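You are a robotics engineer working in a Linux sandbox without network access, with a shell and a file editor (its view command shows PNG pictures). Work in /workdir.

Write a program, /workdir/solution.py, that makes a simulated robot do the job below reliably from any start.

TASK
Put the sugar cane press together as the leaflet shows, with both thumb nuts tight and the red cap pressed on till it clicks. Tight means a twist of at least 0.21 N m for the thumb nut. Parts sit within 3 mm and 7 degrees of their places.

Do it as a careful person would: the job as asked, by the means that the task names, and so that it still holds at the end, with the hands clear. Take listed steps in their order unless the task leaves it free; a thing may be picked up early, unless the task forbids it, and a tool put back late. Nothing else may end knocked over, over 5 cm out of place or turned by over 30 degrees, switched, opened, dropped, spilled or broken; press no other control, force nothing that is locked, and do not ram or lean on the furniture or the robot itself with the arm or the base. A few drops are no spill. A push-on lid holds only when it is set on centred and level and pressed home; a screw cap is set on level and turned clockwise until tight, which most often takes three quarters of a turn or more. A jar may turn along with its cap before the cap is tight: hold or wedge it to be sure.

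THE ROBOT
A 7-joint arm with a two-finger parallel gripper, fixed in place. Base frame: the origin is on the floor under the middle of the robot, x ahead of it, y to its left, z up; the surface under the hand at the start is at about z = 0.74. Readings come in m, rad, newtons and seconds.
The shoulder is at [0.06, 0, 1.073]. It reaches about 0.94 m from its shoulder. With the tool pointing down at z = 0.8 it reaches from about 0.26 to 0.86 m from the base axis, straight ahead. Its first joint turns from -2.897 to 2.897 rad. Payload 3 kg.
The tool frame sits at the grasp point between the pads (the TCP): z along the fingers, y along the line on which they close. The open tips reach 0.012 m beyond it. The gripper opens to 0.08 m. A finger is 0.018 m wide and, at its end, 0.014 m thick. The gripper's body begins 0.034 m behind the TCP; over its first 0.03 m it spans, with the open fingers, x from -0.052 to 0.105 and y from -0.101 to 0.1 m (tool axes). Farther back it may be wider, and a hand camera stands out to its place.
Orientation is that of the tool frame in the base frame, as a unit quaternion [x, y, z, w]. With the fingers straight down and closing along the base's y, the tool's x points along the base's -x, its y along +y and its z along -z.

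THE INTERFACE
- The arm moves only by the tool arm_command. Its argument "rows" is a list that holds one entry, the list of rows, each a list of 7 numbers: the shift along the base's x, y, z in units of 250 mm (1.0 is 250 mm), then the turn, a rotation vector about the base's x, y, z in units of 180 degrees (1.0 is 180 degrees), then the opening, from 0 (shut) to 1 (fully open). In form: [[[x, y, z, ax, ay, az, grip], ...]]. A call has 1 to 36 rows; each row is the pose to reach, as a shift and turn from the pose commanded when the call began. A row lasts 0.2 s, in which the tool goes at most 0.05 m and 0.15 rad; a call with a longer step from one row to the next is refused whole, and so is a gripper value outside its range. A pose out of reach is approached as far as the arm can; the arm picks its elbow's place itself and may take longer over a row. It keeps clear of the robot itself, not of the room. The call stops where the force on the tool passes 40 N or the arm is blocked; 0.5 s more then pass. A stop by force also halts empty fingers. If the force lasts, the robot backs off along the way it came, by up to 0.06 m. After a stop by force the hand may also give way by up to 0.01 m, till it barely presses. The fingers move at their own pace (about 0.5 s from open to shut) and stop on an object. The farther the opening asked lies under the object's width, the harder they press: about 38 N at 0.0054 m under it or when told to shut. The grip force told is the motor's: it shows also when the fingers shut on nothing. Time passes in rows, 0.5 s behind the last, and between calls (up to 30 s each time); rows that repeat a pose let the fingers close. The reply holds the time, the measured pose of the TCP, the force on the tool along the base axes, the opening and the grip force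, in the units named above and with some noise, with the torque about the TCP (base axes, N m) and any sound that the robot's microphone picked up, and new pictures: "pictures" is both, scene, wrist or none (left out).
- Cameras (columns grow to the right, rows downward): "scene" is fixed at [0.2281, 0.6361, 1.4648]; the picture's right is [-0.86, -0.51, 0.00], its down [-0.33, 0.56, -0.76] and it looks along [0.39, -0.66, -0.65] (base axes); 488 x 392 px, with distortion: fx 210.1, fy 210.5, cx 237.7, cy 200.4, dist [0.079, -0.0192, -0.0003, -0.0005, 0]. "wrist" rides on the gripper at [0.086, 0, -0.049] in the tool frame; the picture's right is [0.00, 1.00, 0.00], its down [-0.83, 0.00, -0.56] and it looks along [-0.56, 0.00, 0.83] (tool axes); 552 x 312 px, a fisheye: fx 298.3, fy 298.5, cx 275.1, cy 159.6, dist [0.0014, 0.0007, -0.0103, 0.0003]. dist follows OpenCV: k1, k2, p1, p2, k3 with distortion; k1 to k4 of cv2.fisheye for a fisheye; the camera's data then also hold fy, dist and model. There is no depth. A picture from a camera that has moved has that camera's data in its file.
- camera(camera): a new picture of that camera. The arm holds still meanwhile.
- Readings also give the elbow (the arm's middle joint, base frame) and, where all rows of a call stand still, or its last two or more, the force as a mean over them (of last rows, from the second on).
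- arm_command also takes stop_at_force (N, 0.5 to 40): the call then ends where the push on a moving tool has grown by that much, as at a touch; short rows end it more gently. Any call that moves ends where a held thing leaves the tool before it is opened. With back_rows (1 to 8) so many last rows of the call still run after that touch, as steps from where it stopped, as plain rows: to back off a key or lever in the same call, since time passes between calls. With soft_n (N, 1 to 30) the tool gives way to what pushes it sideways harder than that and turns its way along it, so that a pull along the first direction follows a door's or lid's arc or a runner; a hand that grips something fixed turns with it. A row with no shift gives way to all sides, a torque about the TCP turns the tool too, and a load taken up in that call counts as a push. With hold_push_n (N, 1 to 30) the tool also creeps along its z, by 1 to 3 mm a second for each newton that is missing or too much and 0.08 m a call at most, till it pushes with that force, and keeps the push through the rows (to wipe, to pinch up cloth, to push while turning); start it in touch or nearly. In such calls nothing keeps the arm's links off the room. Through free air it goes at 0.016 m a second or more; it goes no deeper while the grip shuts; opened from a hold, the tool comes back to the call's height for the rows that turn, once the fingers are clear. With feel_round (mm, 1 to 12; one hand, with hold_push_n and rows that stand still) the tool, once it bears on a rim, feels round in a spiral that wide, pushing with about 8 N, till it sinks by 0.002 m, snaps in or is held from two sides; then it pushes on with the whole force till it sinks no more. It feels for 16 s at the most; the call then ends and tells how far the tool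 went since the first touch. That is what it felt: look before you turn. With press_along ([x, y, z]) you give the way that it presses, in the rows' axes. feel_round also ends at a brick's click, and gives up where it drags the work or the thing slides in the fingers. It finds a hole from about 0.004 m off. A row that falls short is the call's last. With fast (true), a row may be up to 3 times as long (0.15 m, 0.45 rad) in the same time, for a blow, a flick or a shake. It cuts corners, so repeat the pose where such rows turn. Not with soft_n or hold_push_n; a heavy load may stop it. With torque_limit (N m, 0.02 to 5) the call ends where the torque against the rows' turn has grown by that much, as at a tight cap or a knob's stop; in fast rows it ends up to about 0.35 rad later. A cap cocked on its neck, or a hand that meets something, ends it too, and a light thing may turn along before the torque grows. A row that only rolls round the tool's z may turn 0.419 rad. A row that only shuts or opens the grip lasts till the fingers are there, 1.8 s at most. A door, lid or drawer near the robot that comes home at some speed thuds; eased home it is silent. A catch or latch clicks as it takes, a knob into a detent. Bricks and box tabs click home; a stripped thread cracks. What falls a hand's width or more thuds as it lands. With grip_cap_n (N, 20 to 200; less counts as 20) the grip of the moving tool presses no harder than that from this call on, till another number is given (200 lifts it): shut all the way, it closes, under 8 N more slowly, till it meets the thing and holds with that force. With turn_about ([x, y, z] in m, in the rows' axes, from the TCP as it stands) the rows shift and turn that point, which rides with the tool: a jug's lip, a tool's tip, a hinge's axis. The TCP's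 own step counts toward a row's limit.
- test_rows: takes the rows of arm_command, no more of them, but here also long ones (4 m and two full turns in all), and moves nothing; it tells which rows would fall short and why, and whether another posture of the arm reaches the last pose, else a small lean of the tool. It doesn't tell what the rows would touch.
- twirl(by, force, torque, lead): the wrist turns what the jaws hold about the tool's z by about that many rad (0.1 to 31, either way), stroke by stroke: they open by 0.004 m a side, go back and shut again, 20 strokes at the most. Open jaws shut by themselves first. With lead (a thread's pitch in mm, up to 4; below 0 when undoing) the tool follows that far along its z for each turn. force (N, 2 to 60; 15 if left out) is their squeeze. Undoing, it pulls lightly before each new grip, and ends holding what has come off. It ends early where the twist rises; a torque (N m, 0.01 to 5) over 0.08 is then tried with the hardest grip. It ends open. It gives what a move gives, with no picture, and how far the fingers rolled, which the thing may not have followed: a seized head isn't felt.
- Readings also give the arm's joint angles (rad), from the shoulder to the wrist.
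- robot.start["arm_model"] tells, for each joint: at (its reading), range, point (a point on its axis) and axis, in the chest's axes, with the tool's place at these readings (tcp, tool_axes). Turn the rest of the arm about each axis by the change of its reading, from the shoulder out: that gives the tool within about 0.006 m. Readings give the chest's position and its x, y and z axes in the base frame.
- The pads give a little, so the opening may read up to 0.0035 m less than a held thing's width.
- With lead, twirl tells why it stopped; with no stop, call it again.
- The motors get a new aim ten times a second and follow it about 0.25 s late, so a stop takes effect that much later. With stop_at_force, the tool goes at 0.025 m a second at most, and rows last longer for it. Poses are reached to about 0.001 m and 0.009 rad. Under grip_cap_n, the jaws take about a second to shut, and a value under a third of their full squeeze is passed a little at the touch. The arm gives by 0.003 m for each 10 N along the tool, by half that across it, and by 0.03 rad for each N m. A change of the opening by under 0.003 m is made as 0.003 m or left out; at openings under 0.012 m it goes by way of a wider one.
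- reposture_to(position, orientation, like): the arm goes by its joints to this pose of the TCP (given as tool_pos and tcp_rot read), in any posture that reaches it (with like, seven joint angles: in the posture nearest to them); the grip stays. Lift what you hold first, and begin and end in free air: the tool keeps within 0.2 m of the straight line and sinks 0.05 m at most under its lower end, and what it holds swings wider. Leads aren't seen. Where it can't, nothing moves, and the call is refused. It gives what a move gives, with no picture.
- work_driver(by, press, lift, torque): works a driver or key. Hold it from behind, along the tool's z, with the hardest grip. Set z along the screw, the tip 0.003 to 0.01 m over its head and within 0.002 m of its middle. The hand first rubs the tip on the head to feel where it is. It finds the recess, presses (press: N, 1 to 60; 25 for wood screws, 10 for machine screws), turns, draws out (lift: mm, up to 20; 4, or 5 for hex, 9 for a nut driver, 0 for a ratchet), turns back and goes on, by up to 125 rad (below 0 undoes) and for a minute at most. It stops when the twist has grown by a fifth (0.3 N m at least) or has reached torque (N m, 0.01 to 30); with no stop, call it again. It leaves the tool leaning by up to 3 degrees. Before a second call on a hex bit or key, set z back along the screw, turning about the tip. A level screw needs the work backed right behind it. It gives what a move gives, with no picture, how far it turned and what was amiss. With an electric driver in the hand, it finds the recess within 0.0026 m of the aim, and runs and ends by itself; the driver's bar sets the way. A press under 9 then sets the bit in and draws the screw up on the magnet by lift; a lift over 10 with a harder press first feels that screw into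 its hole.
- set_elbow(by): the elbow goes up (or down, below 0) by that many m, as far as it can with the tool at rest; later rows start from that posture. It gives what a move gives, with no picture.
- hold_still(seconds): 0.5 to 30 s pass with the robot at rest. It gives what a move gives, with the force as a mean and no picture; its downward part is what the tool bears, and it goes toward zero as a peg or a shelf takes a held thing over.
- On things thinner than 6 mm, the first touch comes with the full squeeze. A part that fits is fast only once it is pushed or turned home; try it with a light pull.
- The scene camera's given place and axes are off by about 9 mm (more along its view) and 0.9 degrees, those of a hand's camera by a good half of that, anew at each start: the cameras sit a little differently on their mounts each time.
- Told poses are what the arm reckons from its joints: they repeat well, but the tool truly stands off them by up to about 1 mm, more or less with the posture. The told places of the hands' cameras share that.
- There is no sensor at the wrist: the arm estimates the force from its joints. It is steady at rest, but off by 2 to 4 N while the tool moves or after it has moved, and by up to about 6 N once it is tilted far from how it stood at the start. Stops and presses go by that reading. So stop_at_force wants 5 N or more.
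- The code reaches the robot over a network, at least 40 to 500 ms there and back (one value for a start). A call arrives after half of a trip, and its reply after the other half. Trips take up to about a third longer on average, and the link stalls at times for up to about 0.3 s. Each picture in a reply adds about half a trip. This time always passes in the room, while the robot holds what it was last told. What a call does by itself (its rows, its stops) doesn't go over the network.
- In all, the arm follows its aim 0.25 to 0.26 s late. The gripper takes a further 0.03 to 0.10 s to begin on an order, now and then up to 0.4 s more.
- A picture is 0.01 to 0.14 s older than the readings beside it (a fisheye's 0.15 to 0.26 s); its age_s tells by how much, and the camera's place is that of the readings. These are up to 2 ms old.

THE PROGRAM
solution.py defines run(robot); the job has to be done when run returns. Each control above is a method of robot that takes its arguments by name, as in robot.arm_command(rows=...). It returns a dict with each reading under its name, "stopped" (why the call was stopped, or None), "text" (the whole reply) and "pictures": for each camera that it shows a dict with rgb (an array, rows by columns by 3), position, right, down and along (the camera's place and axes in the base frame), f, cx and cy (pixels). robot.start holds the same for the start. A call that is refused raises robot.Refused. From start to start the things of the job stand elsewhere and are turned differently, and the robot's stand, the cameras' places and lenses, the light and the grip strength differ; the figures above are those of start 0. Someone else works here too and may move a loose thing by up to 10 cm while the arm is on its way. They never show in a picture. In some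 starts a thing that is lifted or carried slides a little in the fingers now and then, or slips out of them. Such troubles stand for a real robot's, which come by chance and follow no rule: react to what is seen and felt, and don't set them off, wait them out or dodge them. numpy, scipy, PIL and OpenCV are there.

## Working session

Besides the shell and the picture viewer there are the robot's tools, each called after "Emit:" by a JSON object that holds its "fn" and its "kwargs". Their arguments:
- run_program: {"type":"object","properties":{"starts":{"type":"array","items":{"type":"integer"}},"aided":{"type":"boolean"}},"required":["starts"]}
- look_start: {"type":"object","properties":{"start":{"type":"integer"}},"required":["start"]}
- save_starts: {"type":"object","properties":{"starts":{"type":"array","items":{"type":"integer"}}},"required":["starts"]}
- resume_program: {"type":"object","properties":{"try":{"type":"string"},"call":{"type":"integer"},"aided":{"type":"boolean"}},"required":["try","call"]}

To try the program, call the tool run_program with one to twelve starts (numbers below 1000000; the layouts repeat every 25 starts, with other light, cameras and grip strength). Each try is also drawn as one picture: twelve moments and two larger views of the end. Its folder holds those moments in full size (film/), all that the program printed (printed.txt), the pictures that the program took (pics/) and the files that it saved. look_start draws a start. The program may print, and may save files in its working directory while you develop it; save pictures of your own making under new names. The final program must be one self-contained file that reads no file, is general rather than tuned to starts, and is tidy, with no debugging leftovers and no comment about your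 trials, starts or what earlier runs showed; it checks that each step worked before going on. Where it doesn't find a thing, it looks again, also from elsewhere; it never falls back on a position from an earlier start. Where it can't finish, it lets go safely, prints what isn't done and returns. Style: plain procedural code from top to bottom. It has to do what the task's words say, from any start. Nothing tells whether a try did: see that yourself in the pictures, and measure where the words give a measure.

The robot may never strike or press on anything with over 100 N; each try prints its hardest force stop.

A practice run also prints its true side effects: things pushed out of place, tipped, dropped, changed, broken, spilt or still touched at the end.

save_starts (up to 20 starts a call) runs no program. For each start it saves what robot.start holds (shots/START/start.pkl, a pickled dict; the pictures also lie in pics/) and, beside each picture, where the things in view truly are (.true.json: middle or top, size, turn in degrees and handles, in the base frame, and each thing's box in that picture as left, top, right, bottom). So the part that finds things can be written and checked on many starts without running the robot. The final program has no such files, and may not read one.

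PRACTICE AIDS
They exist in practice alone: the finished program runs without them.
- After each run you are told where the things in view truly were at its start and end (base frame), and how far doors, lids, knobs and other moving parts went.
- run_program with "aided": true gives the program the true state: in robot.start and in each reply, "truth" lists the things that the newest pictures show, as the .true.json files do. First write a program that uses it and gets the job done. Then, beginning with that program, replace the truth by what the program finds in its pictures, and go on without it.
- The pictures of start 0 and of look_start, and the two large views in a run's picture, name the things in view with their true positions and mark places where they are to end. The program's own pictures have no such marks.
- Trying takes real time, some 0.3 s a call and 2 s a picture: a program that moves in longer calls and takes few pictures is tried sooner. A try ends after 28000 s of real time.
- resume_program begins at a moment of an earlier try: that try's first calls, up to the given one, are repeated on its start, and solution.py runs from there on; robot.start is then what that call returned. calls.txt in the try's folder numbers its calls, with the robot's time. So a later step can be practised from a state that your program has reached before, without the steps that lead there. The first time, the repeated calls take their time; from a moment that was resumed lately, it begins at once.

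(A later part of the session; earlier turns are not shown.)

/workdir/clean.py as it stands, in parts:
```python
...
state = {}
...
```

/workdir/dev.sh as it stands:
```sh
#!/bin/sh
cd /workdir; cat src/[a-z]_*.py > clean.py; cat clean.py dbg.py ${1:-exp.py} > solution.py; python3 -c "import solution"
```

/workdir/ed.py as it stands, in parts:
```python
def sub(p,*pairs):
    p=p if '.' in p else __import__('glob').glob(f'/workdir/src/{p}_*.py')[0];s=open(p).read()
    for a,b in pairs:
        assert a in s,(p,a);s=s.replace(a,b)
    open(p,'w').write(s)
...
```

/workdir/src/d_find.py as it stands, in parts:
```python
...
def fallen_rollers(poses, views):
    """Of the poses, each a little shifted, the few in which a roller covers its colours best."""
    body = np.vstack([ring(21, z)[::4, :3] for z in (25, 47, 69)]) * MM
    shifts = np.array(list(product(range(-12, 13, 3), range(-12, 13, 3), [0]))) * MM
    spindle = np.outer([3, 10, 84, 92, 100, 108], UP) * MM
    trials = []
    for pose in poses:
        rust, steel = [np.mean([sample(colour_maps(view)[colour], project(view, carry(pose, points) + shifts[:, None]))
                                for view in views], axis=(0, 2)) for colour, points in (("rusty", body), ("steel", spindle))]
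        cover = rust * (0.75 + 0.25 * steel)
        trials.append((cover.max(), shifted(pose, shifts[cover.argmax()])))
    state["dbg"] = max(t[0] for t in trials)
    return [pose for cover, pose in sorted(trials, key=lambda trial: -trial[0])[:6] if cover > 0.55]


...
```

```bash
cd /workdir; cat src/g_handle.py
```

```text
# ---------------------------------------------------------------- choosing a grip
# In millimetres and degrees. Width: between the pads. Pads: the height of their middle on the part, for an
# upright and for a leaning hand. Turns: the hand's headings to the part. Shifts: places along the part.
# Back: how far the hand stays back. The first grip of a part is the one that it is seated with; the others serve to move it.

ROUND = range(0, 360, 10)
SQUARE = range(0, 360, 90)
ROLLER_GRIPS = [dict(width=44, pads=(50, 50), turns=ROUND), dict(width=11, pads=(4, 4), turns=ROUND, from_below=True)]
GRIPS = {
    "bush": [dict(width=28, pads=(19.5, 16), turns=ROUND), dict(width=28, pads=(17, 17), turns=ROUND, back=8)],
    "short roller": [dict(width=8, pads=(105, 108), turns=SQUARE, play=2.5), *ROLLER_GRIPS],
    "drive roller": [dict(width=8, pads=(111, 114), turns=SQUARE, play=2.5), *ROLLER_GRIPS],
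    "sleeve": [dict(width=22, pads=(69.5, 62), turns=ROUND), dict(width=22, pads=(40, 40), turns=ROUND)],
    "plate": [dict(width=40, pads=(10.3, 10), turns=(0, 180), shifts=(0, -15, 15, -40, 40))],
    "nut": [dict(width=30, pads=(10.8, 10), turns=ROUND), dict(width=30, pads=(10, 10), turns=ROUND, back=5)],
    "gear": [dict(width=24, pads=(22, 25.5), turns=ROUND), dict(width=55, pads=(7, 6), turns=range(0, 360, 30))],
    "crank": [dict(width=24, pads=(10.3, 10), turns=(0, -12, 12, -24, 24, 180)),
              dict(width=21, pads=(50, 48), turns=ROUND, shifts=(84,), play=1)],
    "cap": [dict(width=22, pads=(10.3, 9), turns=ROUND), dict(width=22, pads=(10, 10), turns=ROUND, back=5)],
}
# The turn after which a part fits its seat again, and the tilt from which it rights itself when let go.
ALIKE = {"short roller": 90, "drive roller": 90, "gear": 90, "plate": 180, "crank": 360}
RIGHTS = {"short roller": 3, "drive roller": 3, "sleeve": 6, "plate": 11, "crank": 6}
LEANS = range(-55, 56, 5)
PAD = 3.4 * MM
MARGIN = 7 * MM


def strain(tool, opening, others, own):
    """How awkward a pose is, by what is near the hand and by the arm's limits; infinite where it won't do."""
    reach, roll = spare_reach(tool), spare_roll(tool)
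    if min(reach, roll) < 0 or lowest(HAND, tool) < 2 * MM:
        return np.inf
    gaps = np.r_[box_gaps(finger_boxes(opening), tool, others), body_gaps(tool, np.vstack([others, own]))]
    if gaps.min() < 0.9 * MM:
        return np.inf
    return (np.log1p(np.exp(-gaps / (5 * MM)).sum()) + 2 * np.exp(-gaps.min() / (2 * MM))
            + 1.5 * (tool[2, 2] > -0.999) + 5 * (1 + tool[2, 2])
            + 25 * max(0, 0.25 + forearm_of(tool, 1)[:3, 2] @ tool[:3, 2]) + 3 * np.exp(-reach / 0.012)
            + np.exp(-roll / 0.2) + (abs(roll_of(tool)) / np.pi) ** 4)


def near(points, pose):
    return points[np.linalg.norm(points[:, :2] - pose[:2, 3], axis=1) < 0.35]


def ways_to_take(thing, leans=LEANS, grips=None, without=()):
    """The ways to grip the part where it rests, as (strain, tool in the part's frame, grip), easiest first."""
    pose, own, ways = thing["pose"], points_of(thing), []
    others = near(obstacles(thing, *without), pose)
    for rank, grip in enumerate(GRIPS[thing["kind"]][:grips]):
        width, shifts = grip["width"] * MM, grip.get("shifts", (0,))
        for lean, shift, turn in product(leans, shifts, grip["turns"]):
            across = pose @ pose_of(yaw=turn * DEG)
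            if abs(across[2, 1]) < 0.1:
                point = carry(pose, (shift * MM, 0, grip["pads"][lean != 0 or not upright(thing)] * MM))
                tool = hand_at(point, heading_of(across), lean * DEG) @ pose_of(z=-PAD - grip.get("back", 0) * MM)
                low = TABLE + lowest(finger_boxes(width), tool) - own[:, 2].min()
                tool = shifted(tool, UP * max(0, 1.3 * MM - low))
                extra, hand = abs(shift - shifts[0]) / 8 + rank, inverse(pose) @ tool
                if hand[2, 2] > -0.05 or "from_below" not in grip:
                    ways.append((strain(tool, width + 2 * MARGIN, others, own) + extra, hand, grip))
    return sorted((way for way in ways if way[0] < np.inf), key=lambda way: way[0])


def best_plan(thing, ways, places_for, will_do=lambda place: True):
    """The easiest pair of a way to grip the part and a place for it, as (hand, grip, place); or None."""
    skin, others, known, plans = SHAPES[thing["kind"]]["skin"], obstacles(thing), {}, []
    for take, hand, grip in ways:
        for extra, place in places_for(hand):
            key = (np.round(place @ hand, 4) + 0.0).tobytes()
            if key not in known:
                known[key] = strain(place @ hand, grip["width"] * MM + MARGIN, near(others, place), carry(place, skin))
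            plans.append((take + extra + known[key], hand, grip, place))
    plans = sorted((plan for plan in plans if plan[0] < np.inf), key=lambda plan: plan[0])
    return next((plan[1:] for plan in plans[:25] if will_do(plan[3])), None)


def seating_ways(thing, without=()):
    """A standing part goes in from straight above; a roller also from a leaning grip."""
    roller = "roller" in thing["kind"]
    ways = ways_to_take(thing, LEANS if roller else [0], 1, without) if roller or upright(thing) else []
    return [way for way in ways if way[1][2, 2] < -0.55]


def plan_seating(thing, seat):
    """A roller may also go in turned the wrong way, as it can be turned in its bush afterwards."""
    alike = ALIKE.get(thing["kind"], 10)
    places = [(3 * (spin % alike > 0), state["base"]["pose"] @ seat @ pose_of(yaw=spin * DEG))
              for spin in range(0, 360, 15 if "roller" in thing["kind"] else alike)]
    return best_plan(thing, seating_ways(thing), lambda hand: places)


def free_spots(thing, away_from):
    """A few bare places on the bench in easy reach, the roomiest and nearest to the thing first."""
    grid, bare = state["bench"]
    usable = (np.abs(np.linalg.norm(grid, axis=2) - 0.61) < 0.16) & (bare > 0.03)
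    spots, points = grid[usable], obstacles(thing)[::3]
    size = np.hypot(*(points_of(thing) - middle_of(thing))[:, :2].T).max()
    room = np.array([(np.linalg.norm(points[:, :2] - spot, axis=1) - 0.4 * (points[:, 2] - TABLE)).min() for spot in spots])
    room = np.minimum(room, 2 * bare[usable]) - size
    merit = np.minimum(room, 0.08) - 0.15 * np.linalg.norm(spots - middle_of(thing)[:2], axis=1)
    merit[room < 0.025] = -np.inf
    if away_from:
        merit[np.linalg.norm(spots - middle_of(away_from)[:2], axis=1) < 0.2] = -np.inf
    for _ in range(5):
        if merit.max() > -np.inf:
            spot = spots[merit.argmax()]
            merit[np.linalg.norm(spots - spot, axis=1) < 0.1] = -np.inf
            yield spot


def at_rest(kind, place):
    """How a part that is let go in this pose comes to rest."""
    if place[2, 2] > 0.7:
        return pose_of(*place[:2, 3], TABLE, yaw_of(place))
    return resting(kind, LYING, pose_of(*carry(place, SHAPES[kind]["middle"])[:2], TABLE, azimuth(place[:2, 2])))


def plan_setting_down(thing, ways, tilt, away_from=None):
    """Puts the part on a free spot where it can be taken again, standing (tilt 0) or on its side (90)."""
    kind, form = thing["kind"], SHAPES[thing["kind"]]

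    def places_for(hand):
        for lean in LEANS:
            pose = hand_at((0, 0, 0), 0, lean * DEG) @ inverse(hand)
            off = abs(np.arccos(np.clip(pose[2, 2], -1, 1)) / DEG - tilt)
            if off < (11 if tilt else RIGHTS.get(kind, 21)) and (off < 3 or hand[2, 2] > -0.6):
                pose = shifted(pose, -np.r_[carry(pose, form["middle"])[:2], carry(pose, form["skin"])[:, 2].min()])
                yield from ((off / 4, pose_of(*spot, TABLE, turn * DEG) @ pose) for turn in range(0, 360, 30))

    def will_do(place):
        placed = {"kind": kind, "pose": at_rest(kind, place)}
        if not tilt:
            return seating_ways(placed, [thing])
        return any(way[1][2, 2] < -0.55 for way in ways_to_take(placed, without=[thing]))

    for spot in free_spots(thing, away_from):
        plan = best_plan(thing, ways[:60], places_for, will_do)
        if plan:
            return plan
    return None


def tilts_for(thing):
    return (0,) if upright(thing) else (90,) if "roller" in thing["kind"] else (0, 90)


# ---------------------------------------------------------------- picking up and setting down

def refine(thing, views):
    """Fits a part's pose in close pictures, its place last in the newest; tells whether that shows it there."""
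    others = neighbours(thing)
    trial = fit_best(thing, views, (6, 4, 2.5, 1.5), others)
    if thing["kind"] in SQUARES and upright(thing):
        find_square(trial, views, others)
    fit_resting(trial, views, (2.5, 1.5, 1.5), others)
    fit_resting(trial, views[-1:], (5, 3, 1.5, 1.5), others, turning=False)
    if trial["agree"] > THERE:
        thing.update(trial)
    return trial["agree"] > THERE


def inspect(thing):
    """A close look at a part from the side that it is likely to be taken from."""
    point, ways = middle_of(thing), ways_to_take(thing, [0], 1)
    heading = heading_of(thing["pose"] @ ways[0][1]) if ways and thing["kind"] in ("plate", "crank") else azimuth(point)
    state["grip"] = OPEN
    thing["views"] = [look_at(point, heading, 0.18 + (point[2] - TABLE))]
    if not refine(thing, thing["views"]):
        raise lost(thing, "is not where it was")


def grasp(thing, hand, grip):
    """Looks at the part once more on the way down and grips it."""
    width, thing["grip"] = grip["width"] * MM, grip
    goal, own = thing["pose"] @ hand, points_of(thing)
    top = own[np.linalg.norm(own[:, :2] - goal[:2, 3], axis=1) < 0.03, 2].max()
    over = max(top - TABLE - lowest(finger_boxes(width), goal), 0.012)
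    state["grip"] = OPEN
    travel(in_the_clear(goal @ pose_of(z=-(over + 0.025) / -goal[2, 2])))
    before = {**thing}
    if not refine(thing, thing["views"] + [look()]) or gap(before["pose"], thing["pose"]) > 6 * MM:
        raise lost(thing, "is not where it was")
    goal = thing["pose"] @ hand
    if grip["turns"] is ROUND and upright(thing):
        goal = hand_at(goal[:3, 3], heading_of(before["pose"] @ hand)) @ turned(tilt_of(goal))
    state["grip"] = width + 2 * MARGIN
    settle(shifted(goal, UP * (over + 0.006)))
    move(goal, step=0.01, stop_at_force=8)
    settle(goal)
    set_grip(0)
    if not holds(thing):
        raise lost(thing, "is not between the pads")
    measure_grip(thing, hand, look())
    state["held"] = thing


def holds(thing):
    return -2.7 < state["width"] / MM - thing["grip"]["width"] < 1.3 + thing["grip"].get("play", 0)


def measure_grip(thing, hand, view):
    """How the part sits in the hand: where it was seen, as the pads have centred and squared it."""
    in_hand = inverse(view["tool"]) @ thing["pose"]
    pads = hand @ pose_of(z=PAD)
    thing["pivot"] = pose_of(*pads[:3, 3], heading_of(pads))
    if len(thing["grip"]["turns"]) <= 4:
        in_hand = in_hand @ pose_of(yaw=wrap(heading_of(inverse(in_hand)) - heading_of(hand)))
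    in_hand[1, 3] -= (in_hand @ thing["pivot"])[1, 3]
    spin = 0.05 * (thing["kind"] in ("gear", "crank"))
    pose, _ = fit(SHAPES[thing["kind"]], view["tool"] @ in_hand, [view],
                  (0.1 * MM, 0.3 * MM, 0, 0, 0, spin), pivot=thing["pivot"])
    thing["in hand"] = inverse(view["tool"]) @ pose
    thing["seen"], thing["agree"] = fit_in_hand(thing, view, thing["in hand"])


def fit_in_hand(thing, view, in_hand):
    spin = 0.02 * (thing["kind"] in ("gear", "crank"))
    pose, agree = fit(SHAPES[thing["kind"]], view["tool"] @ in_hand, [view],
                      (0.7 * MM, 0.1 * MM, 2 * MM, 0, 0.03, spin), (5, 3, 2, 1.5), pivot=thing["pivot"])
    return inverse(view["tool"]) @ pose, agree


def measure_held(view):
    """Follows a slide of the part in the fingers by the change in how it shows."""
    thing = state["held"]
    if not holds(thing):
        raise Trouble(f"the {thing['kind']} has left the fingers")
    seen, agree = fit_in_hand(thing, view, thing["seen"])
    if agree < 0.75 * thing["agree"]:
        pivot = thing["pivot"]
        guesses = [thing["seen"] @ pivot @ turned((0, tilt * DEG, 0)) @ pose_of(z=-drop * MM) @ inverse(pivot)
                   for drop, tilt in product((0, 4, 8, 12), (0, -6, 6, -14, 14))]
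        seen, agree = max((fit_in_hand(thing, view, guess) for guess in guesses), key=lambda trial: trial[1])
    points = SHAPES[thing["kind"]]["edges"][:, :3]
    before, after = [project(view, carry(view["tool"] @ pose, points)) for pose in (thing["seen"], seen)]
    if (np.linalg.norm(after - before, axis=1) - 1.5)[within(view, before)].sum() > 0:
        thing["in hand"] = seen @ inverse(thing["seen"]) @ thing["in hand"]
        thing["seen"], thing["agree"] = seen, agree
    thing["pose"] = view["tool"] @ thing["in hand"]


def let_go(thing, pose):
    set_grip(state["width"] + MARGIN + 2 * MM)
    state["held"], thing["pose"] = None, pose
    clear = points_of(thing)[:, 2].max() - state["tool"][2, 3] + 0.03
    move(within_reach(shifted(state["tool"], UP * max(clear, 0.05))), step=0.015)


def set_down(thing, place):
    travel(within_reach(shifted(place @ inverse(thing["in hand"]), UP * 0.03)))
    measure_held(look())
    goal = place @ inverse(thing["in hand"])
    settle(shifted(goal, UP * 0.012))
    glide([shifted(goal, -UP * 4 * MM)], step=0.004, stop_at_force=5)
    let_go(thing, at_rest(thing["kind"], place))


def move_aside(thing, away_from=None):
    """Takes the part to a free spot, if there is a way."""
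    ends = [thing["pose"], end_for_end(thing)][:1 + (thing["kind"] == "sleeve" and not upright(thing))]
    for tilt, thing["pose"] in product(tilts_for(thing), ends):
        plan = plan_setting_down(thing, ways_to_take(thing), tilt, away_from)
        if plan:
            grasp(thing, *plan[:2])
            set_down(thing, plan[2])
            return True
    return False


def in_the_way(thing):
    """The loose parts that hinder the easiest grip which this one would offer without them."""
    loose = [other for other in state["things"] if other is not thing and "seat" not in other and other["kind"] in GRIPS]
    for _, hand, grip in ways_to_take(thing, without=loose)[:1]:
        opening, nothing = grip["width"] * MM + 2 * MARGIN, np.zeros((0, 3))
        return [other for other in loose if strain(thing["pose"] @ hand, opening, points_of(other), nothing) == np.inf]
    return []


def fetch(thing, seat):
    """Gets the part into the hand, held so that it can go into its seat; returns the seat as turned."""
    for _ in range(6):
        inspect(thing)
        plan = plan_seating(thing, seat)
        if plan:
            grasp(thing, *plan[:2])
            if thing["agree"] < THERE:
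                state["held"] = None
                raise lost(thing, "does not sit in the fingers as planned")
            return inverse(state["base"]["pose"]) @ plan[2]
        if not move_aside(thing) and not any(inspect(other) or move_aside(other, thing) for other in in_the_way(thing)):
            break
    raise Trouble(f"there is no way to take the {thing['kind']}")
```

```bash
cd /workdir; cat src/h_build.py; cat dbg.py; cat exp_drop.py
```

```text
# ---------------------------------------------------------------- the steps of the leaflet
# Each: the part, its seat in the base's frame (x, z, turn), and the height where it first meets the press.

STEPS = [
    ("bush", -SOCKET_X, 17, 0, RIM), ("bush", SOCKET_X, 17, 0, RIM),
    ("short roller", -SOCKET_X, 22, 0, 38), ("drive roller", SOCKET_X, 22, 15, 38),
    ("sleeve", -STUD_X, 30, 0, 134), ("sleeve", STUD_X, 30, 0, 134),
    ("plate", 0, 102, 0, 164),
    ("nut", -STUD_X, 121, 0, 134), ("nut", STUD_X, 121, 0, 134),
    ("gear", -SOCKET_X, 116, 0, 138), ("gear", SOCKET_X, 116, 15, 164),
    ("crank", SOCKET_X, 139.5, -75, 164),
    ("cap", SOCKET_X, 155, 0, 164),
]
NUT_HOME = 114 * MM
DEPTH_SLACK = 4.5 * MM


def height_of(thing):
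    return (state["tool"] @ thing["in hand"])[2, 3] - TABLE


def tool_over(thing, seat, height):
    return state["base"]["pose"] @ shifted(seat, UP * (height - seat[2, 3])) @ inverse(thing["in hand"])


def aim(thing, seat, entry):
    """Brings the held part just over its seat, with both measured anew."""
    travel(tool_over(thing, seat, entry + 0.02))
    view = look()
    measure_held(view)
    if not measure_base([view]):
        side, heading = state["tool"][:3, 1] * np.sign(state["tool"][:2, 1] @ -state["tool"][:2, 3]), heading_of(state["tool"])
        if not any(measure_base([look_at(middle_of(state["base"]) + by * side, heading, 0.26)]) for by in (0.09, -0.09)):
            raise Trouble("the base is not where it was", middle_of(state["base"]))
        travel(tool_over(thing, seat, entry + 0.02))
        measure_held(look())
    settle(tool_over(thing, seat, entry + 0.005))


def lower(thing, height, force=8):
    """Lowers the held part till it touches; tells whether it has touched."""
    stopped = glide([shifted(state["tool"], UP * (height - height_of(thing)))], step=0.01, stop_at_force=force)
    if not holds(thing):
        raise Trouble(f"the {thing['kind']} has left the fingers")
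    return bool(stopped)


def insert(thing, seat, entry):
    """Lowers the held part into its seat, feeling for the way in where it does not go at once."""
    floor = seat[2, 3] - DEPTH_SLACK - 3 * MM
    for feels in (0, 2, 2):
        aim(thing, seat, entry)
        for feel in range(feels + 1):
            if feel:
                send([state["tool"]] * 3, hold_push_n=8, feel_round=4, press_along=[0, 0, -1])
            if not lower(thing, floor):
                raise Trouble(f"the {thing['kind']} meets no seat", middle_of(state["base"]))
            if height_of(thing) < seat[2, 3] + DEPTH_SLACK:
                return
        move(shifted(state["tool"], UP * (entry + 0.02 - height_of(thing))), step=0.01)
    raise Trouble(f"the {thing['kind']} does not go in")


def screw_down(seat):
    """Runs the nut down its stud till the twist rises, then gives it a last, firmer turn."""
    def twirl(height, by, torque):
        state["grip"] = GRIPS["nut"][0]["width"] * MM + 2 * MARGIN
        goal = hand_at(carry(state["base"]["pose"], (seat[0, 3], 0, height)), heading_of(state["tool"]))
        move(shifted(goal, UP * max(0, state["tool"][2, 3] - goal[2, 3])))
        settle(goal)
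        reply = note(state["robot"].twirl(by=by, force=30, torque=torque, lead=1.25))
        if state["width"] < 0.03:
            raise Trouble("the nut has left the stud")
        return "twist" in (reply["stopped"] or ""), reply["fingers rolled"]

    for _ in range(12):
        if twirl(135.5 * MM, 9.0, 0.26)[0]:
            twirl(134 * MM, 1.2, 0.4)
            tight, rolled = twirl(134 * MM, 2.0, 0.26)
            if tight and rolled < 1.0:
                return
    raise Trouble("the nut does not come tight")


def press_cap(thing, seat):
    for force in (15, 22, 30):
        if not state["clicked"]:
            lower(thing, seat[2, 3] - 0.01, force)
    if not state["clicked"]:
        raise Trouble("the cap does not click")


def fitted(number):
    return next((thing for thing in state["things"] if thing.get("step") == number), None)


def turn_spindle(roller, turn):
    """Turns a fitted roller till its square stands as the leaflet shows."""
    for _ in range(3):
        top = carry(roller["pose"], (0, 0, 0.11))
        state["grip"] = OPEN
        roller["views"] = [look_at(top, azimuth(top) + side * DEG, 0.12) for side in (-20, 40)]
        find_square(roller, roller["views"], neighbours(roller))
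        off = wrap(yaw_of(state["base"]["pose"]) + turn - yaw_of(roller["pose"]), np.pi / 2)
        roller["seat"] = inverse(state["base"]["pose"]) @ roller["pose"]
        plan = best_plan(roller, ways_to_take(roller, [0], 1), lambda hand: [(0, roller["pose"] @ pose_of(yaw=off))])
        if abs(off) < 3.5 * DEG or not plan:
            return
        grasp(roller, *plan[:2])
        move(plan[2] @ inverse(roller["in hand"]))
        roller["seat"] = inverse(state["base"]["pose"]) @ plan[2]
        let_go(roller, plan[2])


def check_press(thing):
    """A look at the part just fitted and at those fitted before."""
    state["grip"] = OPEN
    view = look_at(middle_of(thing), heading_of(state["tool"]), 0.22)
    measure_base([view])
    for other in state["things"]:
        if "step" in other and not in_place(other, [view]):
            raise Trouble(f"the {other['kind']} does not show in its seat", middle_of(other))


def look_in_seat(number):
    """A part that is nowhere on the bench may be in its seat after all."""
    kind, x, z, turn, _ = STEPS[number]
    seat = pose_of(x * MM, 0, NUT_HOME if kind == "nut" else z * MM, turn * DEG)
    thing = {"kind": kind, "seat": seat, "step": number, "pose": state["base"]["pose"] @ seat}
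    point = middle_of(thing)
    if not in_place(thing, [look_at(point, azimuth(point) + side * DEG, 0.2) for side in (-50, 40, 130)], SURE):
        raise Trouble(f"no {kind} is in sight")
    state["things"].append(thing)


def do_step(number):
    kind, x, z, turn, entry = STEPS[number]
    loose = [thing for thing in state["things"] if thing["kind"] == kind and "seat" not in thing]
    if not loose:
        return look_in_seat(number)
    if kind == "gear":
        turn_spindle(fitted(2 + (x > 0)), turn * DEG)
    thing = min(loose, key=lambda thing: np.hypot(*thing["pose"][:2, 3]))
    seat = fetch(thing, pose_of(x * MM, 0, z * MM, turn * DEG))
    state["clicked"] = False
    insert(thing, seat, entry * MM)
    if kind == "cap":
        press_cap(thing, seat)
    if kind == "nut":
        set_grip(state["width"] + 2 * MARGIN)
        state["held"] = None
        screw_down(seat)
        seat[2, 3] = NUT_HOME
    thing.update(seat=seat, step=number)
    let_go(thing, state["base"]["pose"] @ seat)
    check_press(thing)


# ---------------------------------------------------------------- the job

def rise(height):
    glide([within_reach(shifted(state["tool"], UP * max(0.0, TABLE + height - state["tool"][2, 3])))], step=0.015)


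def unwind():
    """Brings the arm back to its usual posture if its joints have wound round."""
    if np.abs(state["joints"][[2, 4]]).max() > 1.4:
        rise(0.33)
        angle = azimuth(state["tool"][:3, 3] - state["shoulder"])
        goal = hand_at(state["shoulder"] + (0.5 * np.cos(angle), 0.5 * np.sin(angle), 0.08), angle)
        note(state["robot"].reposture_to(position=goal[:3, 3].tolist(), like=[angle, -0.1, 0, 2.0, 0, 1.2, 0],
                                         orientation=Rotation.from_matrix(goal[:3, :3]).as_quat().tolist()))


def free_hand():
    """Leaves the hand empty and clear; a part that is still held goes on a free spot."""
    thing = state["held"] if state["held"] and "seat" not in state["held"] else None
    if thing and holds(thing):
        rise(0.19 + state["tool"][2, 3] - TABLE - height_of(thing))
        unwind()
        thing["pose"] = state["tool"] @ thing["in hand"]
        for tilt in tilts_for(thing):
            plan = plan_setting_down(thing, [(0, inverse(thing["in hand"]), thing["grip"])], tilt)
            if plan:
                return set_down(thing, plan[2])
    if thing:
        forget(thing)
    state["held"] = None
    set_grip(state["width"] + MARGIN)
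    rise(0.24)
    unwind()


def recover(trouble):
    point = trouble.args[1] if len(trouble.args) > 1 else state["tool"][:3, 3]
    free_hand()
    look_again(search(point))


def begin(robot):
    start = robot.start
    state.clear()
    state.update({"robot": robot, "grip": OPEN, "held": None, "things": [], "mount": np.zeros(6), "clicked": False,
                  "shoulder": np.array(start["chest position"]) + start["arm_model"]["point"][0],
                  "mid roll": np.mean(start["arm_model"]["range"][6])})
    note(start)
    state["camera"] = inverse(state["tool"]) @ camera_told(start["pictures"]["wrist"])


def steps_left():
    return [number for number in range(len(STEPS)) if not fitted(number)]


def run(robot):
    begin(robot)
    trouble, setbacks = None, [0] * len(STEPS)
    while (steps_left() or trouble) and max(setbacks) < 6:
        try:
            if "base" not in state:
                first_survey()
            elif trouble:
                recover(trouble)
            trouble = None
            if steps_left():
                do_step(steps_left()[0])
        except (Trouble, robot.Refused) as error:
            print("Setback:", error.args[0])
            trouble = error
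            setbacks[min(steps_left(), default=-1)] += 1
    try:
        free_hand()
    except (Trouble, robot.Refused) as error:
        print("Setback while letting go:", error.args[0])
    left = [STEPS[number][0] for number in steps_left()]
    print("Not done: " + ", ".join(left) if left else "The press is together.")

# ================= debug
import pickle, time, functools, traceback
np.set_printoptions(suppress=True, precision=1)
BASEKEYS = ('stopped','text','t','tool_pos','tcp_rot','contact_force','torque','gripper_width','grasp_force','joint angles','elbow','chest position','chest axes','pictures','truth','mean force',"joints allow a turn about the tool's z of", "arm_model", "fingers rolled", "strokes", "stops so far")
T0 = time.time()
D = dict(n=0, pic=0, logs=[], t=0)
def lite(t): return {k: (v.copy() if hasattr(v, "copy") else v) for k, v in t.items() if k != "views"}
def log(tag, thing, views=(), txt="", pose=None):
    D["n"] += 1; pose = thing["pose"] if pose is None else pose
    print(D["n"], round(D["t"]), tag, thing["kind"], txt)
    D["logs"].append(dict(n=D["n"], tag=tag, txt=txt, t=D["t"], tool=state["tool"], kind=thing["kind"], pose=pose.copy(), mount=state["mount"].copy(), thing=lite(thing),
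        things=[lite(t) for t in state["things"]], camera=state["camera"], wood=state.get("wood"), views=[{k: v for k, v in w.items() if k not in ("colours", "fingers", "rgb")} for w in views]))
def wrapped(fn):
    def deco(g):
        globals()[fn.__name__] = lambda *a, **k: g(fn, *a, **k)
    return deco
def mm(v): return np.round(np.array(v) * 1000, 1)
def where(t): return f"{mm(middle_of(t) - (0, 0, TABLE))} up {t['pose'][2,2]:.2f} yaw {yaw_of(t['pose'])/DEG:.0f}"
@wrapped(note)
def _(f, reply):
    D["t"] = reply.get("t", 0); D["reply"] = reply
    if reply.get("pictures"): D["pic"] += 1
    for k, v in reply.items():
        if k not in BASEKEYS and not k.startswith("stopped"): print("  *", round(D["t"]), k, v)
    st = reply.get("stopped")
    if st and "as much as was asked" not in st: print("  * stop", round(D["t"]), st[:90], mm(np.array(reply["tool_pos"]) - (0, 0, TABLE)))
    q = reply["joint angles"]
    if max(abs(q[2]), abs(q[4])) > 1.3 and D["t"] > D.get("qt", 0) + 10: D["qt"] = D["t"]; print("  * joints", np.round(q, 1))
    if "fingers rolled" in reply: print("  twirl", reply["fingers rolled"])
    return f(reply)
@wrapped(look)
def _(f):
    v = f(); v["pic"] = D["pic"] - 1; v["width"] = state["width"]; D["view"] = v; return v
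@wrapped(take_stock)
def _(f, area, *a):
    old = list(state["things"]); t0 = time.process_time(); r = f(area, *a)
    if "bench" not in D: D["bench"] = state["bench"]
    log("stock", state["base"], area["views"], f"cpu {time.process_time()-t0:.0f} missing {[k for k in COUNTS if missing(k)]} " + "; ".join(f"{t['kind']} {t['agree']:.2f}" + (" " + where(t) if len(old) > 1 or not upright(t) else "") for t in state["things"] if not any(t is o for o in old))
        + (" DOUBT " + "; ".join(f"{t['kind']} {t['agree']:.2f} {t['score']:.2f} {where(t)}" for t in r[:4]) if r else ""))
    return r
@wrapped(forget)
def _(f, t): print("  forget", t["kind"], where(t), f"w {state['width']*1000:.1f}"); f(t)
@wrapped(fit_resting)
def _(f, t, *a, **k):
    r = f(t, *a, **k); D["prev"] = D.get("ag2"); D["ag2"] = r["agree"]; D["last"] = r; return r
@wrapped(agreement)
def _(f, *a):
    D["ag"] = r = f(*a); return r
@wrapped(refine)
def _(f, t, views):
    p = t["pose"]; r = f(t, views); q = D["last"]
    log("located", q, views, f"{D['prev']:.2f}/{q['agree']:.2f} d {mm((q['pose']-p)[:2,3])} {turn_between(p,q['pose'])[2]/DEG:.0f}" + ("" if upright(q) else f" up {q['pose'][2,2]:.1f}")); return r
@wrapped(measure_grip)
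def _(f, t, hand, view):
    f(t, hand, view); log("gripped", t, [view], f"w {state['width']*1000:.1f} lean {tilt_of(state['tool'])[1]/DEG:.0f} {t['agree']:.2f} F {D['reply']['grasp_force']:.0f} at {mm(t['in hand'][:3,3])}", view["tool"] @ t["in hand"])
@wrapped(fit_in_hand)
def _(f, *a):
    r = f(*a); D.setdefault("fits", []).append(r); return r
@wrapped(measure_held)
def _(f, view):
    t = state["held"]; o = t["seen"]; D["fits"] = []; f(view); d, ag = max(D["fits"], key=lambda r: r[1]); pv = t["pivot"]
    log("held", t, [view], f"{ag:.2f} d {mm(((d-o)@pv)[:3,3])} rot {turn_between(o,d)/DEG} {'SLID' if t['seen'] is not o else ''} {'WIDE' if len(D['fits'])>1 else ''}", view["tool"] @ d)
@wrapped(fit)
def _(f, *a, **k):
    r = f(*a, **k); D["fit"] = r; return r
@wrapped(measure_base)
def _(f, views):
    p = state["base"]["pose"]; r = f(views); q, ag = D["fit"]
    log("base", state["base"], views, f"{ag:.2f} d {mm((q-p)[:2,3])} {turn_between(p,q)[2]/DEG:.2f}", q); return r
@wrapped(in_place)
def _(f, t, views, *a):
    D["fit"] = None; r = f(t, views, *a); D.setdefault("ip", []).append(f"{t['kind'][:4]} {D['fit'][1]:.2f}" if D["fit"] else f"{t['kind'][:4]} -")
    if not r: log("absent", t, views, D["ip"][-1])
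    return r
@wrapped(check_press)
def _(f, t):
    D["ip"] = []
    try: f(t)
    finally: log("check", t, [D["view"]], " ".join(D["ip"]))
@wrapped(find_square)
def _(f, t, views, others):
    p = t["pose"]; f(t, views, others)
    if "seat" in t: log("square", t, views, f"{turn_between(p, t['pose'])[2]/DEG:.1f}")
@wrapped(lower)
def _(f, t, *a):
    a0 = inverse(state["base"]["pose"]) @ state["tool"] @ t["in hand"]; r = f(t, *a); P = state["tool"] @ t["in hand"]
    log("down", t, [], f"{r} from {mm(a0[:3,3])} to {mm((inverse(state['base']['pose']) @ P)[:3,3])} lean {tilt_of(state['tool'])[1]/DEG:.0f}", P); return r
@wrapped(set_down)
def _(f, t, place):
    f(t, place); log("set down", t, [], where(t) + f" tilt {np.arccos(min(1,place[2,2]))/DEG:.0f} lean {tilt_of(state['tool'])[1]/DEG:.0f}")
_run = run
def run(robot):
    try: (globals().get("experiment") or _run)(robot)
    except Exception: print(traceback.format_exc()[-1500:]); print("CRASH")
    print("END", round(D["t"]), "cpu", round(time.process_time()))
    if D["logs"]: D["logs"][0]["bench"] = D.get("bench")
    print("real", round(time.time() - T0))
    pickle.dump(D["logs"], open("logs.pkl", "wb")); print("\n" * 1500)
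DROPPED = set(); WHICH = {1, 2, 3, 4, 5}; LAST = 6
NUT_HOME = 121 * MM
NAMES = {'bush': 'brass bush', 'sleeve': 'spacer sleeve', 'gear': 'gear wheel', 'plate': 'top plate', 'nut': 'thumb nut', 'cap': 'spindle cap'}
def screw_down(seat): pass
def steps_left(): return [n for n in range(LAST) if not fitted(n)]
@wrapped(note)
def _(f, reply):
    if reply.get("truth"): D["truth"] = reply["truth"]
    return f(reply)
@wrapped(inspect)
def _(f, t):
    try: f(t)
    finally:
        T = D.get("truth", []); T = T["things"] if isinstance(T, dict) else T
        c = [x for x in T if x["name"] == NAMES.get(t["kind"], t["kind"]) and "centre" in x]
        if c and DROPPED:
            x = min(c, key=lambda x: np.linalg.norm(np.array(x["centre"][:2]) - middle_of(t)[:2]))
            print("  true", mm(np.array(x["centre"]) - (0, 0, TABLE)), "tilt", x.get("tilt"), "| mine", where(t))
@wrapped(aim)
def _(f, thing, seat, entry):
    n = steps_left()[0]
    if n in WHICH and n not in DROPPED:
        DROPPED.add(n); t = state["tool"]; rng = np.random.default_rng(int(t[0, 3] * 1e5))
        a = rng.uniform(0, 6.28); v = np.array([np.cos(a), np.sin(a), 0]) * 0.015
        rows = [[*((v * k + UP * z) / .25), 0, 0, 0, g] for k, z, g in ((0, .03, 0), (1, .055, 1), (2, .07, 1), (2.5, .09, 1), (2.5, .11, 1))]
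        state["grip"] = OPEN; note(state["robot"].arm_command(rows=[rows])); print("DROP", thing["kind"], where(thing))
        raise Trouble("dropped")
    return f(thing, seat, entry)
```

```bash
cd /workdir; cat off.py t12.py t13.py t11.py t5.py ed.py lg.sh lv.py; cat t3.py
```

```text
import sys,time,pickle,json,glob
import clean as s
from clean import *
from mont import mont
from crop import gam
np.set_printoptions(suppress=True,precision=2,linewidth=160)
CAMT=np.eye(4);CAMT[:3]=np.array([[0,1,0],[-0.8269,0,-0.5623],[-0.5623,0,0.8269],[0.086,0,-0.049]]).T
CAMT[:3,:3]=Rotation.from_matrix(CAMT[:3,:3]).as_matrix()
state.update(camera=CAMT,mount=np.zeros(6),shoulder=np.array([.06,0,1.073]),held=None,things=[],grip=.08,width=.08)
def mkview(p,width=0.08): return view_from(p,camera_told(p)@inverse(CAMT),width)
NAME={'cane press base':'base','brass bush':'bush','spacer sleeve':'sleeve','gear wheel':'gear','top plate':'plate','thumb nut':'nut','spindle cap':'cap','roller holder':'holder','cane press leaflet':'leaflet'}
def tpose(t):
    k=NAME.get(t['name'],t['name']);y=t['yaw']*DEG;P=pose_of(*t['centre'][:2],TABLE,y)
    if k=='base': P=P@pose_of(y=.014)
    if k=='crank': P=P@pose_of(-.041)
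    if t['tilt']: k='lying '+k
    return k,P
def truth(s): return json.load(open(f'/workdir/shots/{s%25}/pics/000_scene.true.json'))['things']
def logs(run):
    L=pickle.load(open(f'runs/{run}/logs.pkl','rb'));F=sorted(glob.glob(f'runs/{run}/pics/*wrist.png'))
    for l in L:
        for w in l['views']:
            if 'pic' in w: w['file']=F[w['pic']]
    return L
def enter(l):
    state.update(mount=l['mount'],camera=l['camera'],wood=l['wood'],things=[dict(t) for t in l['things']],tool=l['tool'],held=None)
    state['base']=[t for t in state['things'] if t['kind']=='base'][0]
def vw(w):
    w=dict(w)
    if 'file' in w: w['rgb']=cv2.GaussianBlur(cv2.imread(w['file'])[:,:,::-1].astype(np.float32),(0,0),.7)
    w['rgb']=w['rgb'].astype(np.float32);w['fingers']=[(FINGER,w['tool']@pose_of(yaw=t)@pose_of(y=w['width']/2)) for t in(0,np.pi)]
    return w if 'back' in w else mounted(w,state['mount'])
def draw(v,items,scale=3,half=None,others=(),at=None):
    im=cv2.resize(gam(np.clip(v['rgb'],0,255).astype(np.uint8))[:,:,::-1],None,fx=scale,fy=scale,interpolation=cv2.INTER_CUBIC);allp=[]
    for form,pose in items:
        e=edges_seen(form,pose,v['camera'][:3,3],[*v['fingers'],*others]);u=project(v,carry(pose,e[:,:3]));allp.append(u)
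        for q in u: cv2.circle(im,tuple(np.round((q+.5)*scale-.5).astype(int)),0,(0,255,255),1)
    if half:
        u=np.vstack(allp) if at is None else project(v,at)[None];c=(u.min(0)+u.max(0))/2*scale if len(u) else np.array([0.,0]);im=cv2.getRectSubPix(im,(2*half,2*half),tuple(map(float,c)))
    return im
from off import *
def redo(run,n,kind):
    L=logs(run);l=[x for x in L if x['n']==n][0];enter(l);V=[vw(w) for w in l['views']]
    old=[x for x in L if x['n']<n][-1]['things']
    state['things']=[t for t in state['things'] if t['kind']!=kind or 'seat' in t or any(o['kind']==kind and gap(o['pose'],t['pose'])<1e-3 for o in old)]
    c=np.mean([unproject(v,v['centre']-(0,59),TABLE+.02) for v in V],0);t0=time.time()
    area=area_of(V,c,.22);S=sightings(area,kind,1)
    print(run,n,round(time.time()-t0,1),[(round(x['agree'],2),round(x['score'],2),round(x['evidence']),round(lean_of(x['pose'])),np.round(middle_of(x)*1000-(0,0,740))) for x in S[:2]])
    return draw(V[1],[(SHAPES[kind],x['pose']) for x in S[:1]],2.5,150,at=middle_of(S[0])) if S else np.zeros((300,300,3),np.uint8)
if __name__=='__main__':
  ims=[redo(*a) for a in [('027_start13',41,'drive roller'),('027_start13',54,'drive roller'),('027_start8',16,'bush'),('027_start8',21,'bush'),('027_start1',25,'bush'),('027_start5',18,'bush'),('027_start11',13,'bush'),('027_start15',13,'bush'),('027_start11',60,'sleeve'),('026_start62',29,'short roller'),('026_start74',113,'crank'),('027_start7',26,'short roller')]]
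  mont(ims,4,1)
from t12 import *
f=s.recognise
def g(kind,tilts,place,*a):
    r=f(kind,tilts,place,*a)
    if tilts==[90]: print('  cand',place[:2,3]*1000,round(yaw_of(place)/DEG),[clashes(dict(kind=kind,pose=resting(kind,90,place@pose_of(yaw=t))),a[-1]) for t in (0,np.pi)],r and (round(r['agree'],2),middle_of(r)*1000,round(azimuth(r['pose'][:2,2])/DEG)))
    return r
s.recognise=g
redo('026_start62',29,'short roller')
from off import *
def redo(run,n):
    L=logs(run);l=[x for x in L if x['n']==n][0];enter(l);V=[vw(w) for w in l['views']]
    t=min((t for t in state['things'] if t['kind']==l['kind']),key=lambda t:gap(t['pose'],l['pose']));p=t['pose'];t0=time.time()
    r=refine(t,V);print(run,n,l['txt'],'->',r,round(t['agree'],2),(t['pose']-p)[:2,3]*1000,round(time.time()-t0,1));return t
for a in (('026_start62',11),('026_start62',14),('026_start62',30),('026_start62',31),('026_start62',33),('026_start74',114),('026_start74',115),('026_start74',98),('026_start50',56),('026_start54',3),('026_start64',3),('026_start64',113),('026_start50',120),('026_start74',94)): t=redo(*a)
t=redo('026_start62',33);state['bench']=logs('026_start62')[0]['bench'];state['mid roll']=0
W=ways_to_take(t);print([(round(w[0],1),w[2]['width'],round(w[1][2,2],2)) for w in W])
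p=plan_setting_down(t,W,90);print(p and (p[1],p[2][:3,3]))
# offline planner check with true poses
from off import *
S=pickle.load(open('scenes.pkl','rb'))
def one(st):
    T=S[st][:-1];state.update(things=T,base=T[0],bench=S[st][-1]);b=T[0]['pose'];out=[];t0=time.time()
    ln=lambda P:round(tilt_of(P)[1]/DEG)
    def aside(o,away=None):
        W=ways_to_take(o);plan=plan_setting_down(o,W,away)
        if plan: out.append(f"{'['+away['kind']+'] ' if away else ''}{o['kind']} r{np.hypot(*o['pose'][:2,3]):.2f} move w{plan[1]['width']} {ln(o['pose']@plan[0])}>{ln(plan[2]@plan[0])} s{W[0][0]:.1f}");o['pose']=at_rest(o['kind'],plan[2])
        return plan
    for kind,x,z,turn,entry in STEPS:
        thing=min([t for t in T if t['kind']==kind and 'seat' not in t],key=lambda t:np.hypot(*t['pose'][:2,3]));seat=pose_of(x*MM,0,z*MM,turn*DEG)
        for _ in range(5):
            plan=plan_seating(thing,seat)
            if plan:
                s0=seating_ways(thing)[0][0]
                if ln(plan[2]@plan[0]) or s0>5.5: out.append(f"{kind} direct {ln(thing['pose']@plan[0])}>{ln(plan[2]@plan[0])} s{s0:.1f}")
                break
            if not aside(thing) and not any(aside(o,thing) for o in in_the_way(thing)): out.append(f"{kind} FAIL {thing['pose'][:2,3]} ways {len(ways_to_take(thing))}");break
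        if kind=='nut': seat[2,3]=.114
        thing['seat']=seat;thing['pose']=b@seat
    return f"L{st%25} {time.time()-t0:.0f}s "+"; ".join(out)
if __name__=='__main__':
    from multiprocessing import Pool
    cv2.setNumThreads(1)
    for r in Pool(int(__import__("os").environ.get("NP",2))).imap(one,[int(a) for a in sys.argv[1:]] or list(S)): print(r)
def sub(p,*pairs):
    p=p if '.' in p else __import__('glob').glob(f'/workdir/src/{p}_*.py')[0];s=open(p).read()
    for a,b in pairs:
        assert a in s,(p,a);s=s.replace(a,b)
    open(p,'w').write(s)
def cut(p,a,b,new):
    p=p if '.' in p else __import__('glob').glob(f'/workdir/src/{p}_*.py')[0];s=open(p).read();i=s.index(a);j=s.index(b,i+1) if b else len(s);open(p,'w').write(s[:i]+new+s[j:])
#!/bin/sh
# lg.sh run [pattern]: brief log
grep -v '^$' runs/$1/printed.txt | grep -Ev "${2:-^zzz}" | cut -c1-${3:-170}
# usage: lv.py rundir cols scale half n1 n2r n3.k ...   (half=0: whole picture; r: no overlay)
from off import *
if __name__=='__main__':
    L=logs(sys.argv[1]);ims=[];half=int(sys.argv[4])
    for n in sys.argv[5:]:
        raw=n.endswith('r');n=n.rstrip('r');k=-1
        if '.' in n: n,k=n.split('.');k=int(k)
        l=[x for x in L if x['n']==int(n)][0];state['mount']=l['mount'];v=vw(l['views'][k]);sc=float(sys.argv[3])
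        items=[(SHAPES[l['kind']],l['pose'])] if l['kind'] in SHAPES else []
        im=draw(v,[] if raw else items,sc,half,at=middle_of(l))
        cv2.putText(im,f"{l['n']} {l['tag']}",(3,14),0,.5,(255,255,255));ims.append(im)
    mont(ims,int(sys.argv[2]),1)
# detector check: old survey sets + first 'stock' of logged runs
from off import *
import data,clean
from t2 import LEAF,HOLD
cal=pickle.load(open('cal.pkl','rb'))
def one(st):
    if isinstance(st,int):
        state['mount'],b=cal[st];V=[mkview(p) for p in data.views(st)];learn_wood(V[-4:],b);n=st
    else:
        l=logs(st)[0];enter(l);V=[vw(w) for w in l['views']];b=state['base']['pose'];n=int(st.split('start')[1])
    t0=time.time();T=[(k.replace('lying ',''),P) for k,P in map(tpose,truth(n))]
    state['things']=[dict(kind='base',pose=b)];area=area_of(V,b[:2,3],.64);out=[]
    for kind in COUNTS:
        S=sightings(area,kind,COUNTS[kind]);TT=[carry(P,SHAPES[k]['middle'])[:2] for k,P in T if k==kind];good=[];bad=[]
        for x in S:
            if clashes(x,good): continue
            d=min([np.linalg.norm(middle_of(x)[:2]-t) for t in TT]+[9])
            ok=(not good) if kind in('leaflet','holder') else d<(.008 if "roller" not in kind else .03) and len(good)<COUNTS[kind]
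            if 'roller' in kind: x['red']=redness(x,views_of(middle_of(x),V,4))
            (good if ok else bad).append(x)
        f=lambda x:(x['score'],x['agree'],x['pose'][2,2],st if isinstance(st,int) else st[4:],middle_of(x)[:2],x.get('red'))
        out.append((COUNTS[kind],list(map(f,good)),list(map(f,bad))));state['things']+=good
    return st,out,time.time()-t0
if __name__=='__main__':
    from multiprocessing import Pool
    cv2.setNumThreads(1)
    R=Pool(int(__import__("os").environ.get("NP",2))).map(one,[int(a) if a.isdigit() else a for a in sys.argv[1:]]);pickle.dump(R,open('t3.pkl','wb'));print([round(r[2]) for r in R])
    for i,kind in enumerate(COUNTS):
        G=[g for st,o,_ in R for g in o[i][1]];B=[g for st,o,_ in R for g in o[i][2]]
        print(kind,'missed',[st for st,o,_ in R if len(o[i][1])<o[i][0]],'notup',[g[3] for g in G if g[2]<.9],[round(g[5],2) for g in G if g[5] is not None] or '')
        print('  T',' '.join('%.2f/%.2f:%s'%(g[0],g[1],g[3]) for g in sorted(G,key=lambda g:g[0])[:4]),' F',' '.join('%.2f/%.2f:%s%s%s'%(g[0],g[1],g[3],'' if g[2]>.9 else 'L',np.round(g[4],2)) for g in sorted(B,key=lambda g:-g[0])[:3]))
```

```bash
cd /workdir; python3 - <<'E'
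from ed import *
sub('d',('    state["dbg"] = max(t[0] for t in trials)\n',''))
E
./dev.sh; python3 t13.py; python3 lv.py 026_start62 3 1.0 0 29.0r 29.1r 29.2r
```

```text
  cand [814.06 220.64] 60 [False, False] (np.float32(0.34), array([811.64, 216.3 , 762.2 ]), 57)
  cand [824.06  35.64] 90 [False, False] (np.float32(0.28), array([821.53,  27.33, 762.2 ]), -91)
  cand [804.06 195.64] 30 [False, False] (np.float32(0.31), array([811.74, 199.16, 762.2 ]), 26)
  cand [826.56  10.64] 82 [False, False] (np.float32(0.29), array([822.9,   4.8, 762.2]), 81)
  cand [836.56 235.64] 75 [False, False] (np.float32(0.31), array([831.66, 228.83, 762.2 ]), 76)
026_start62 29 14.1 [(np.float32(0.37), np.float32(0.34), 61, 71, array([816., 217.,  31.])), (np.float32(0.34), np.float32(0.32), 42, 90, array([812., 216.,  22.]))]
```

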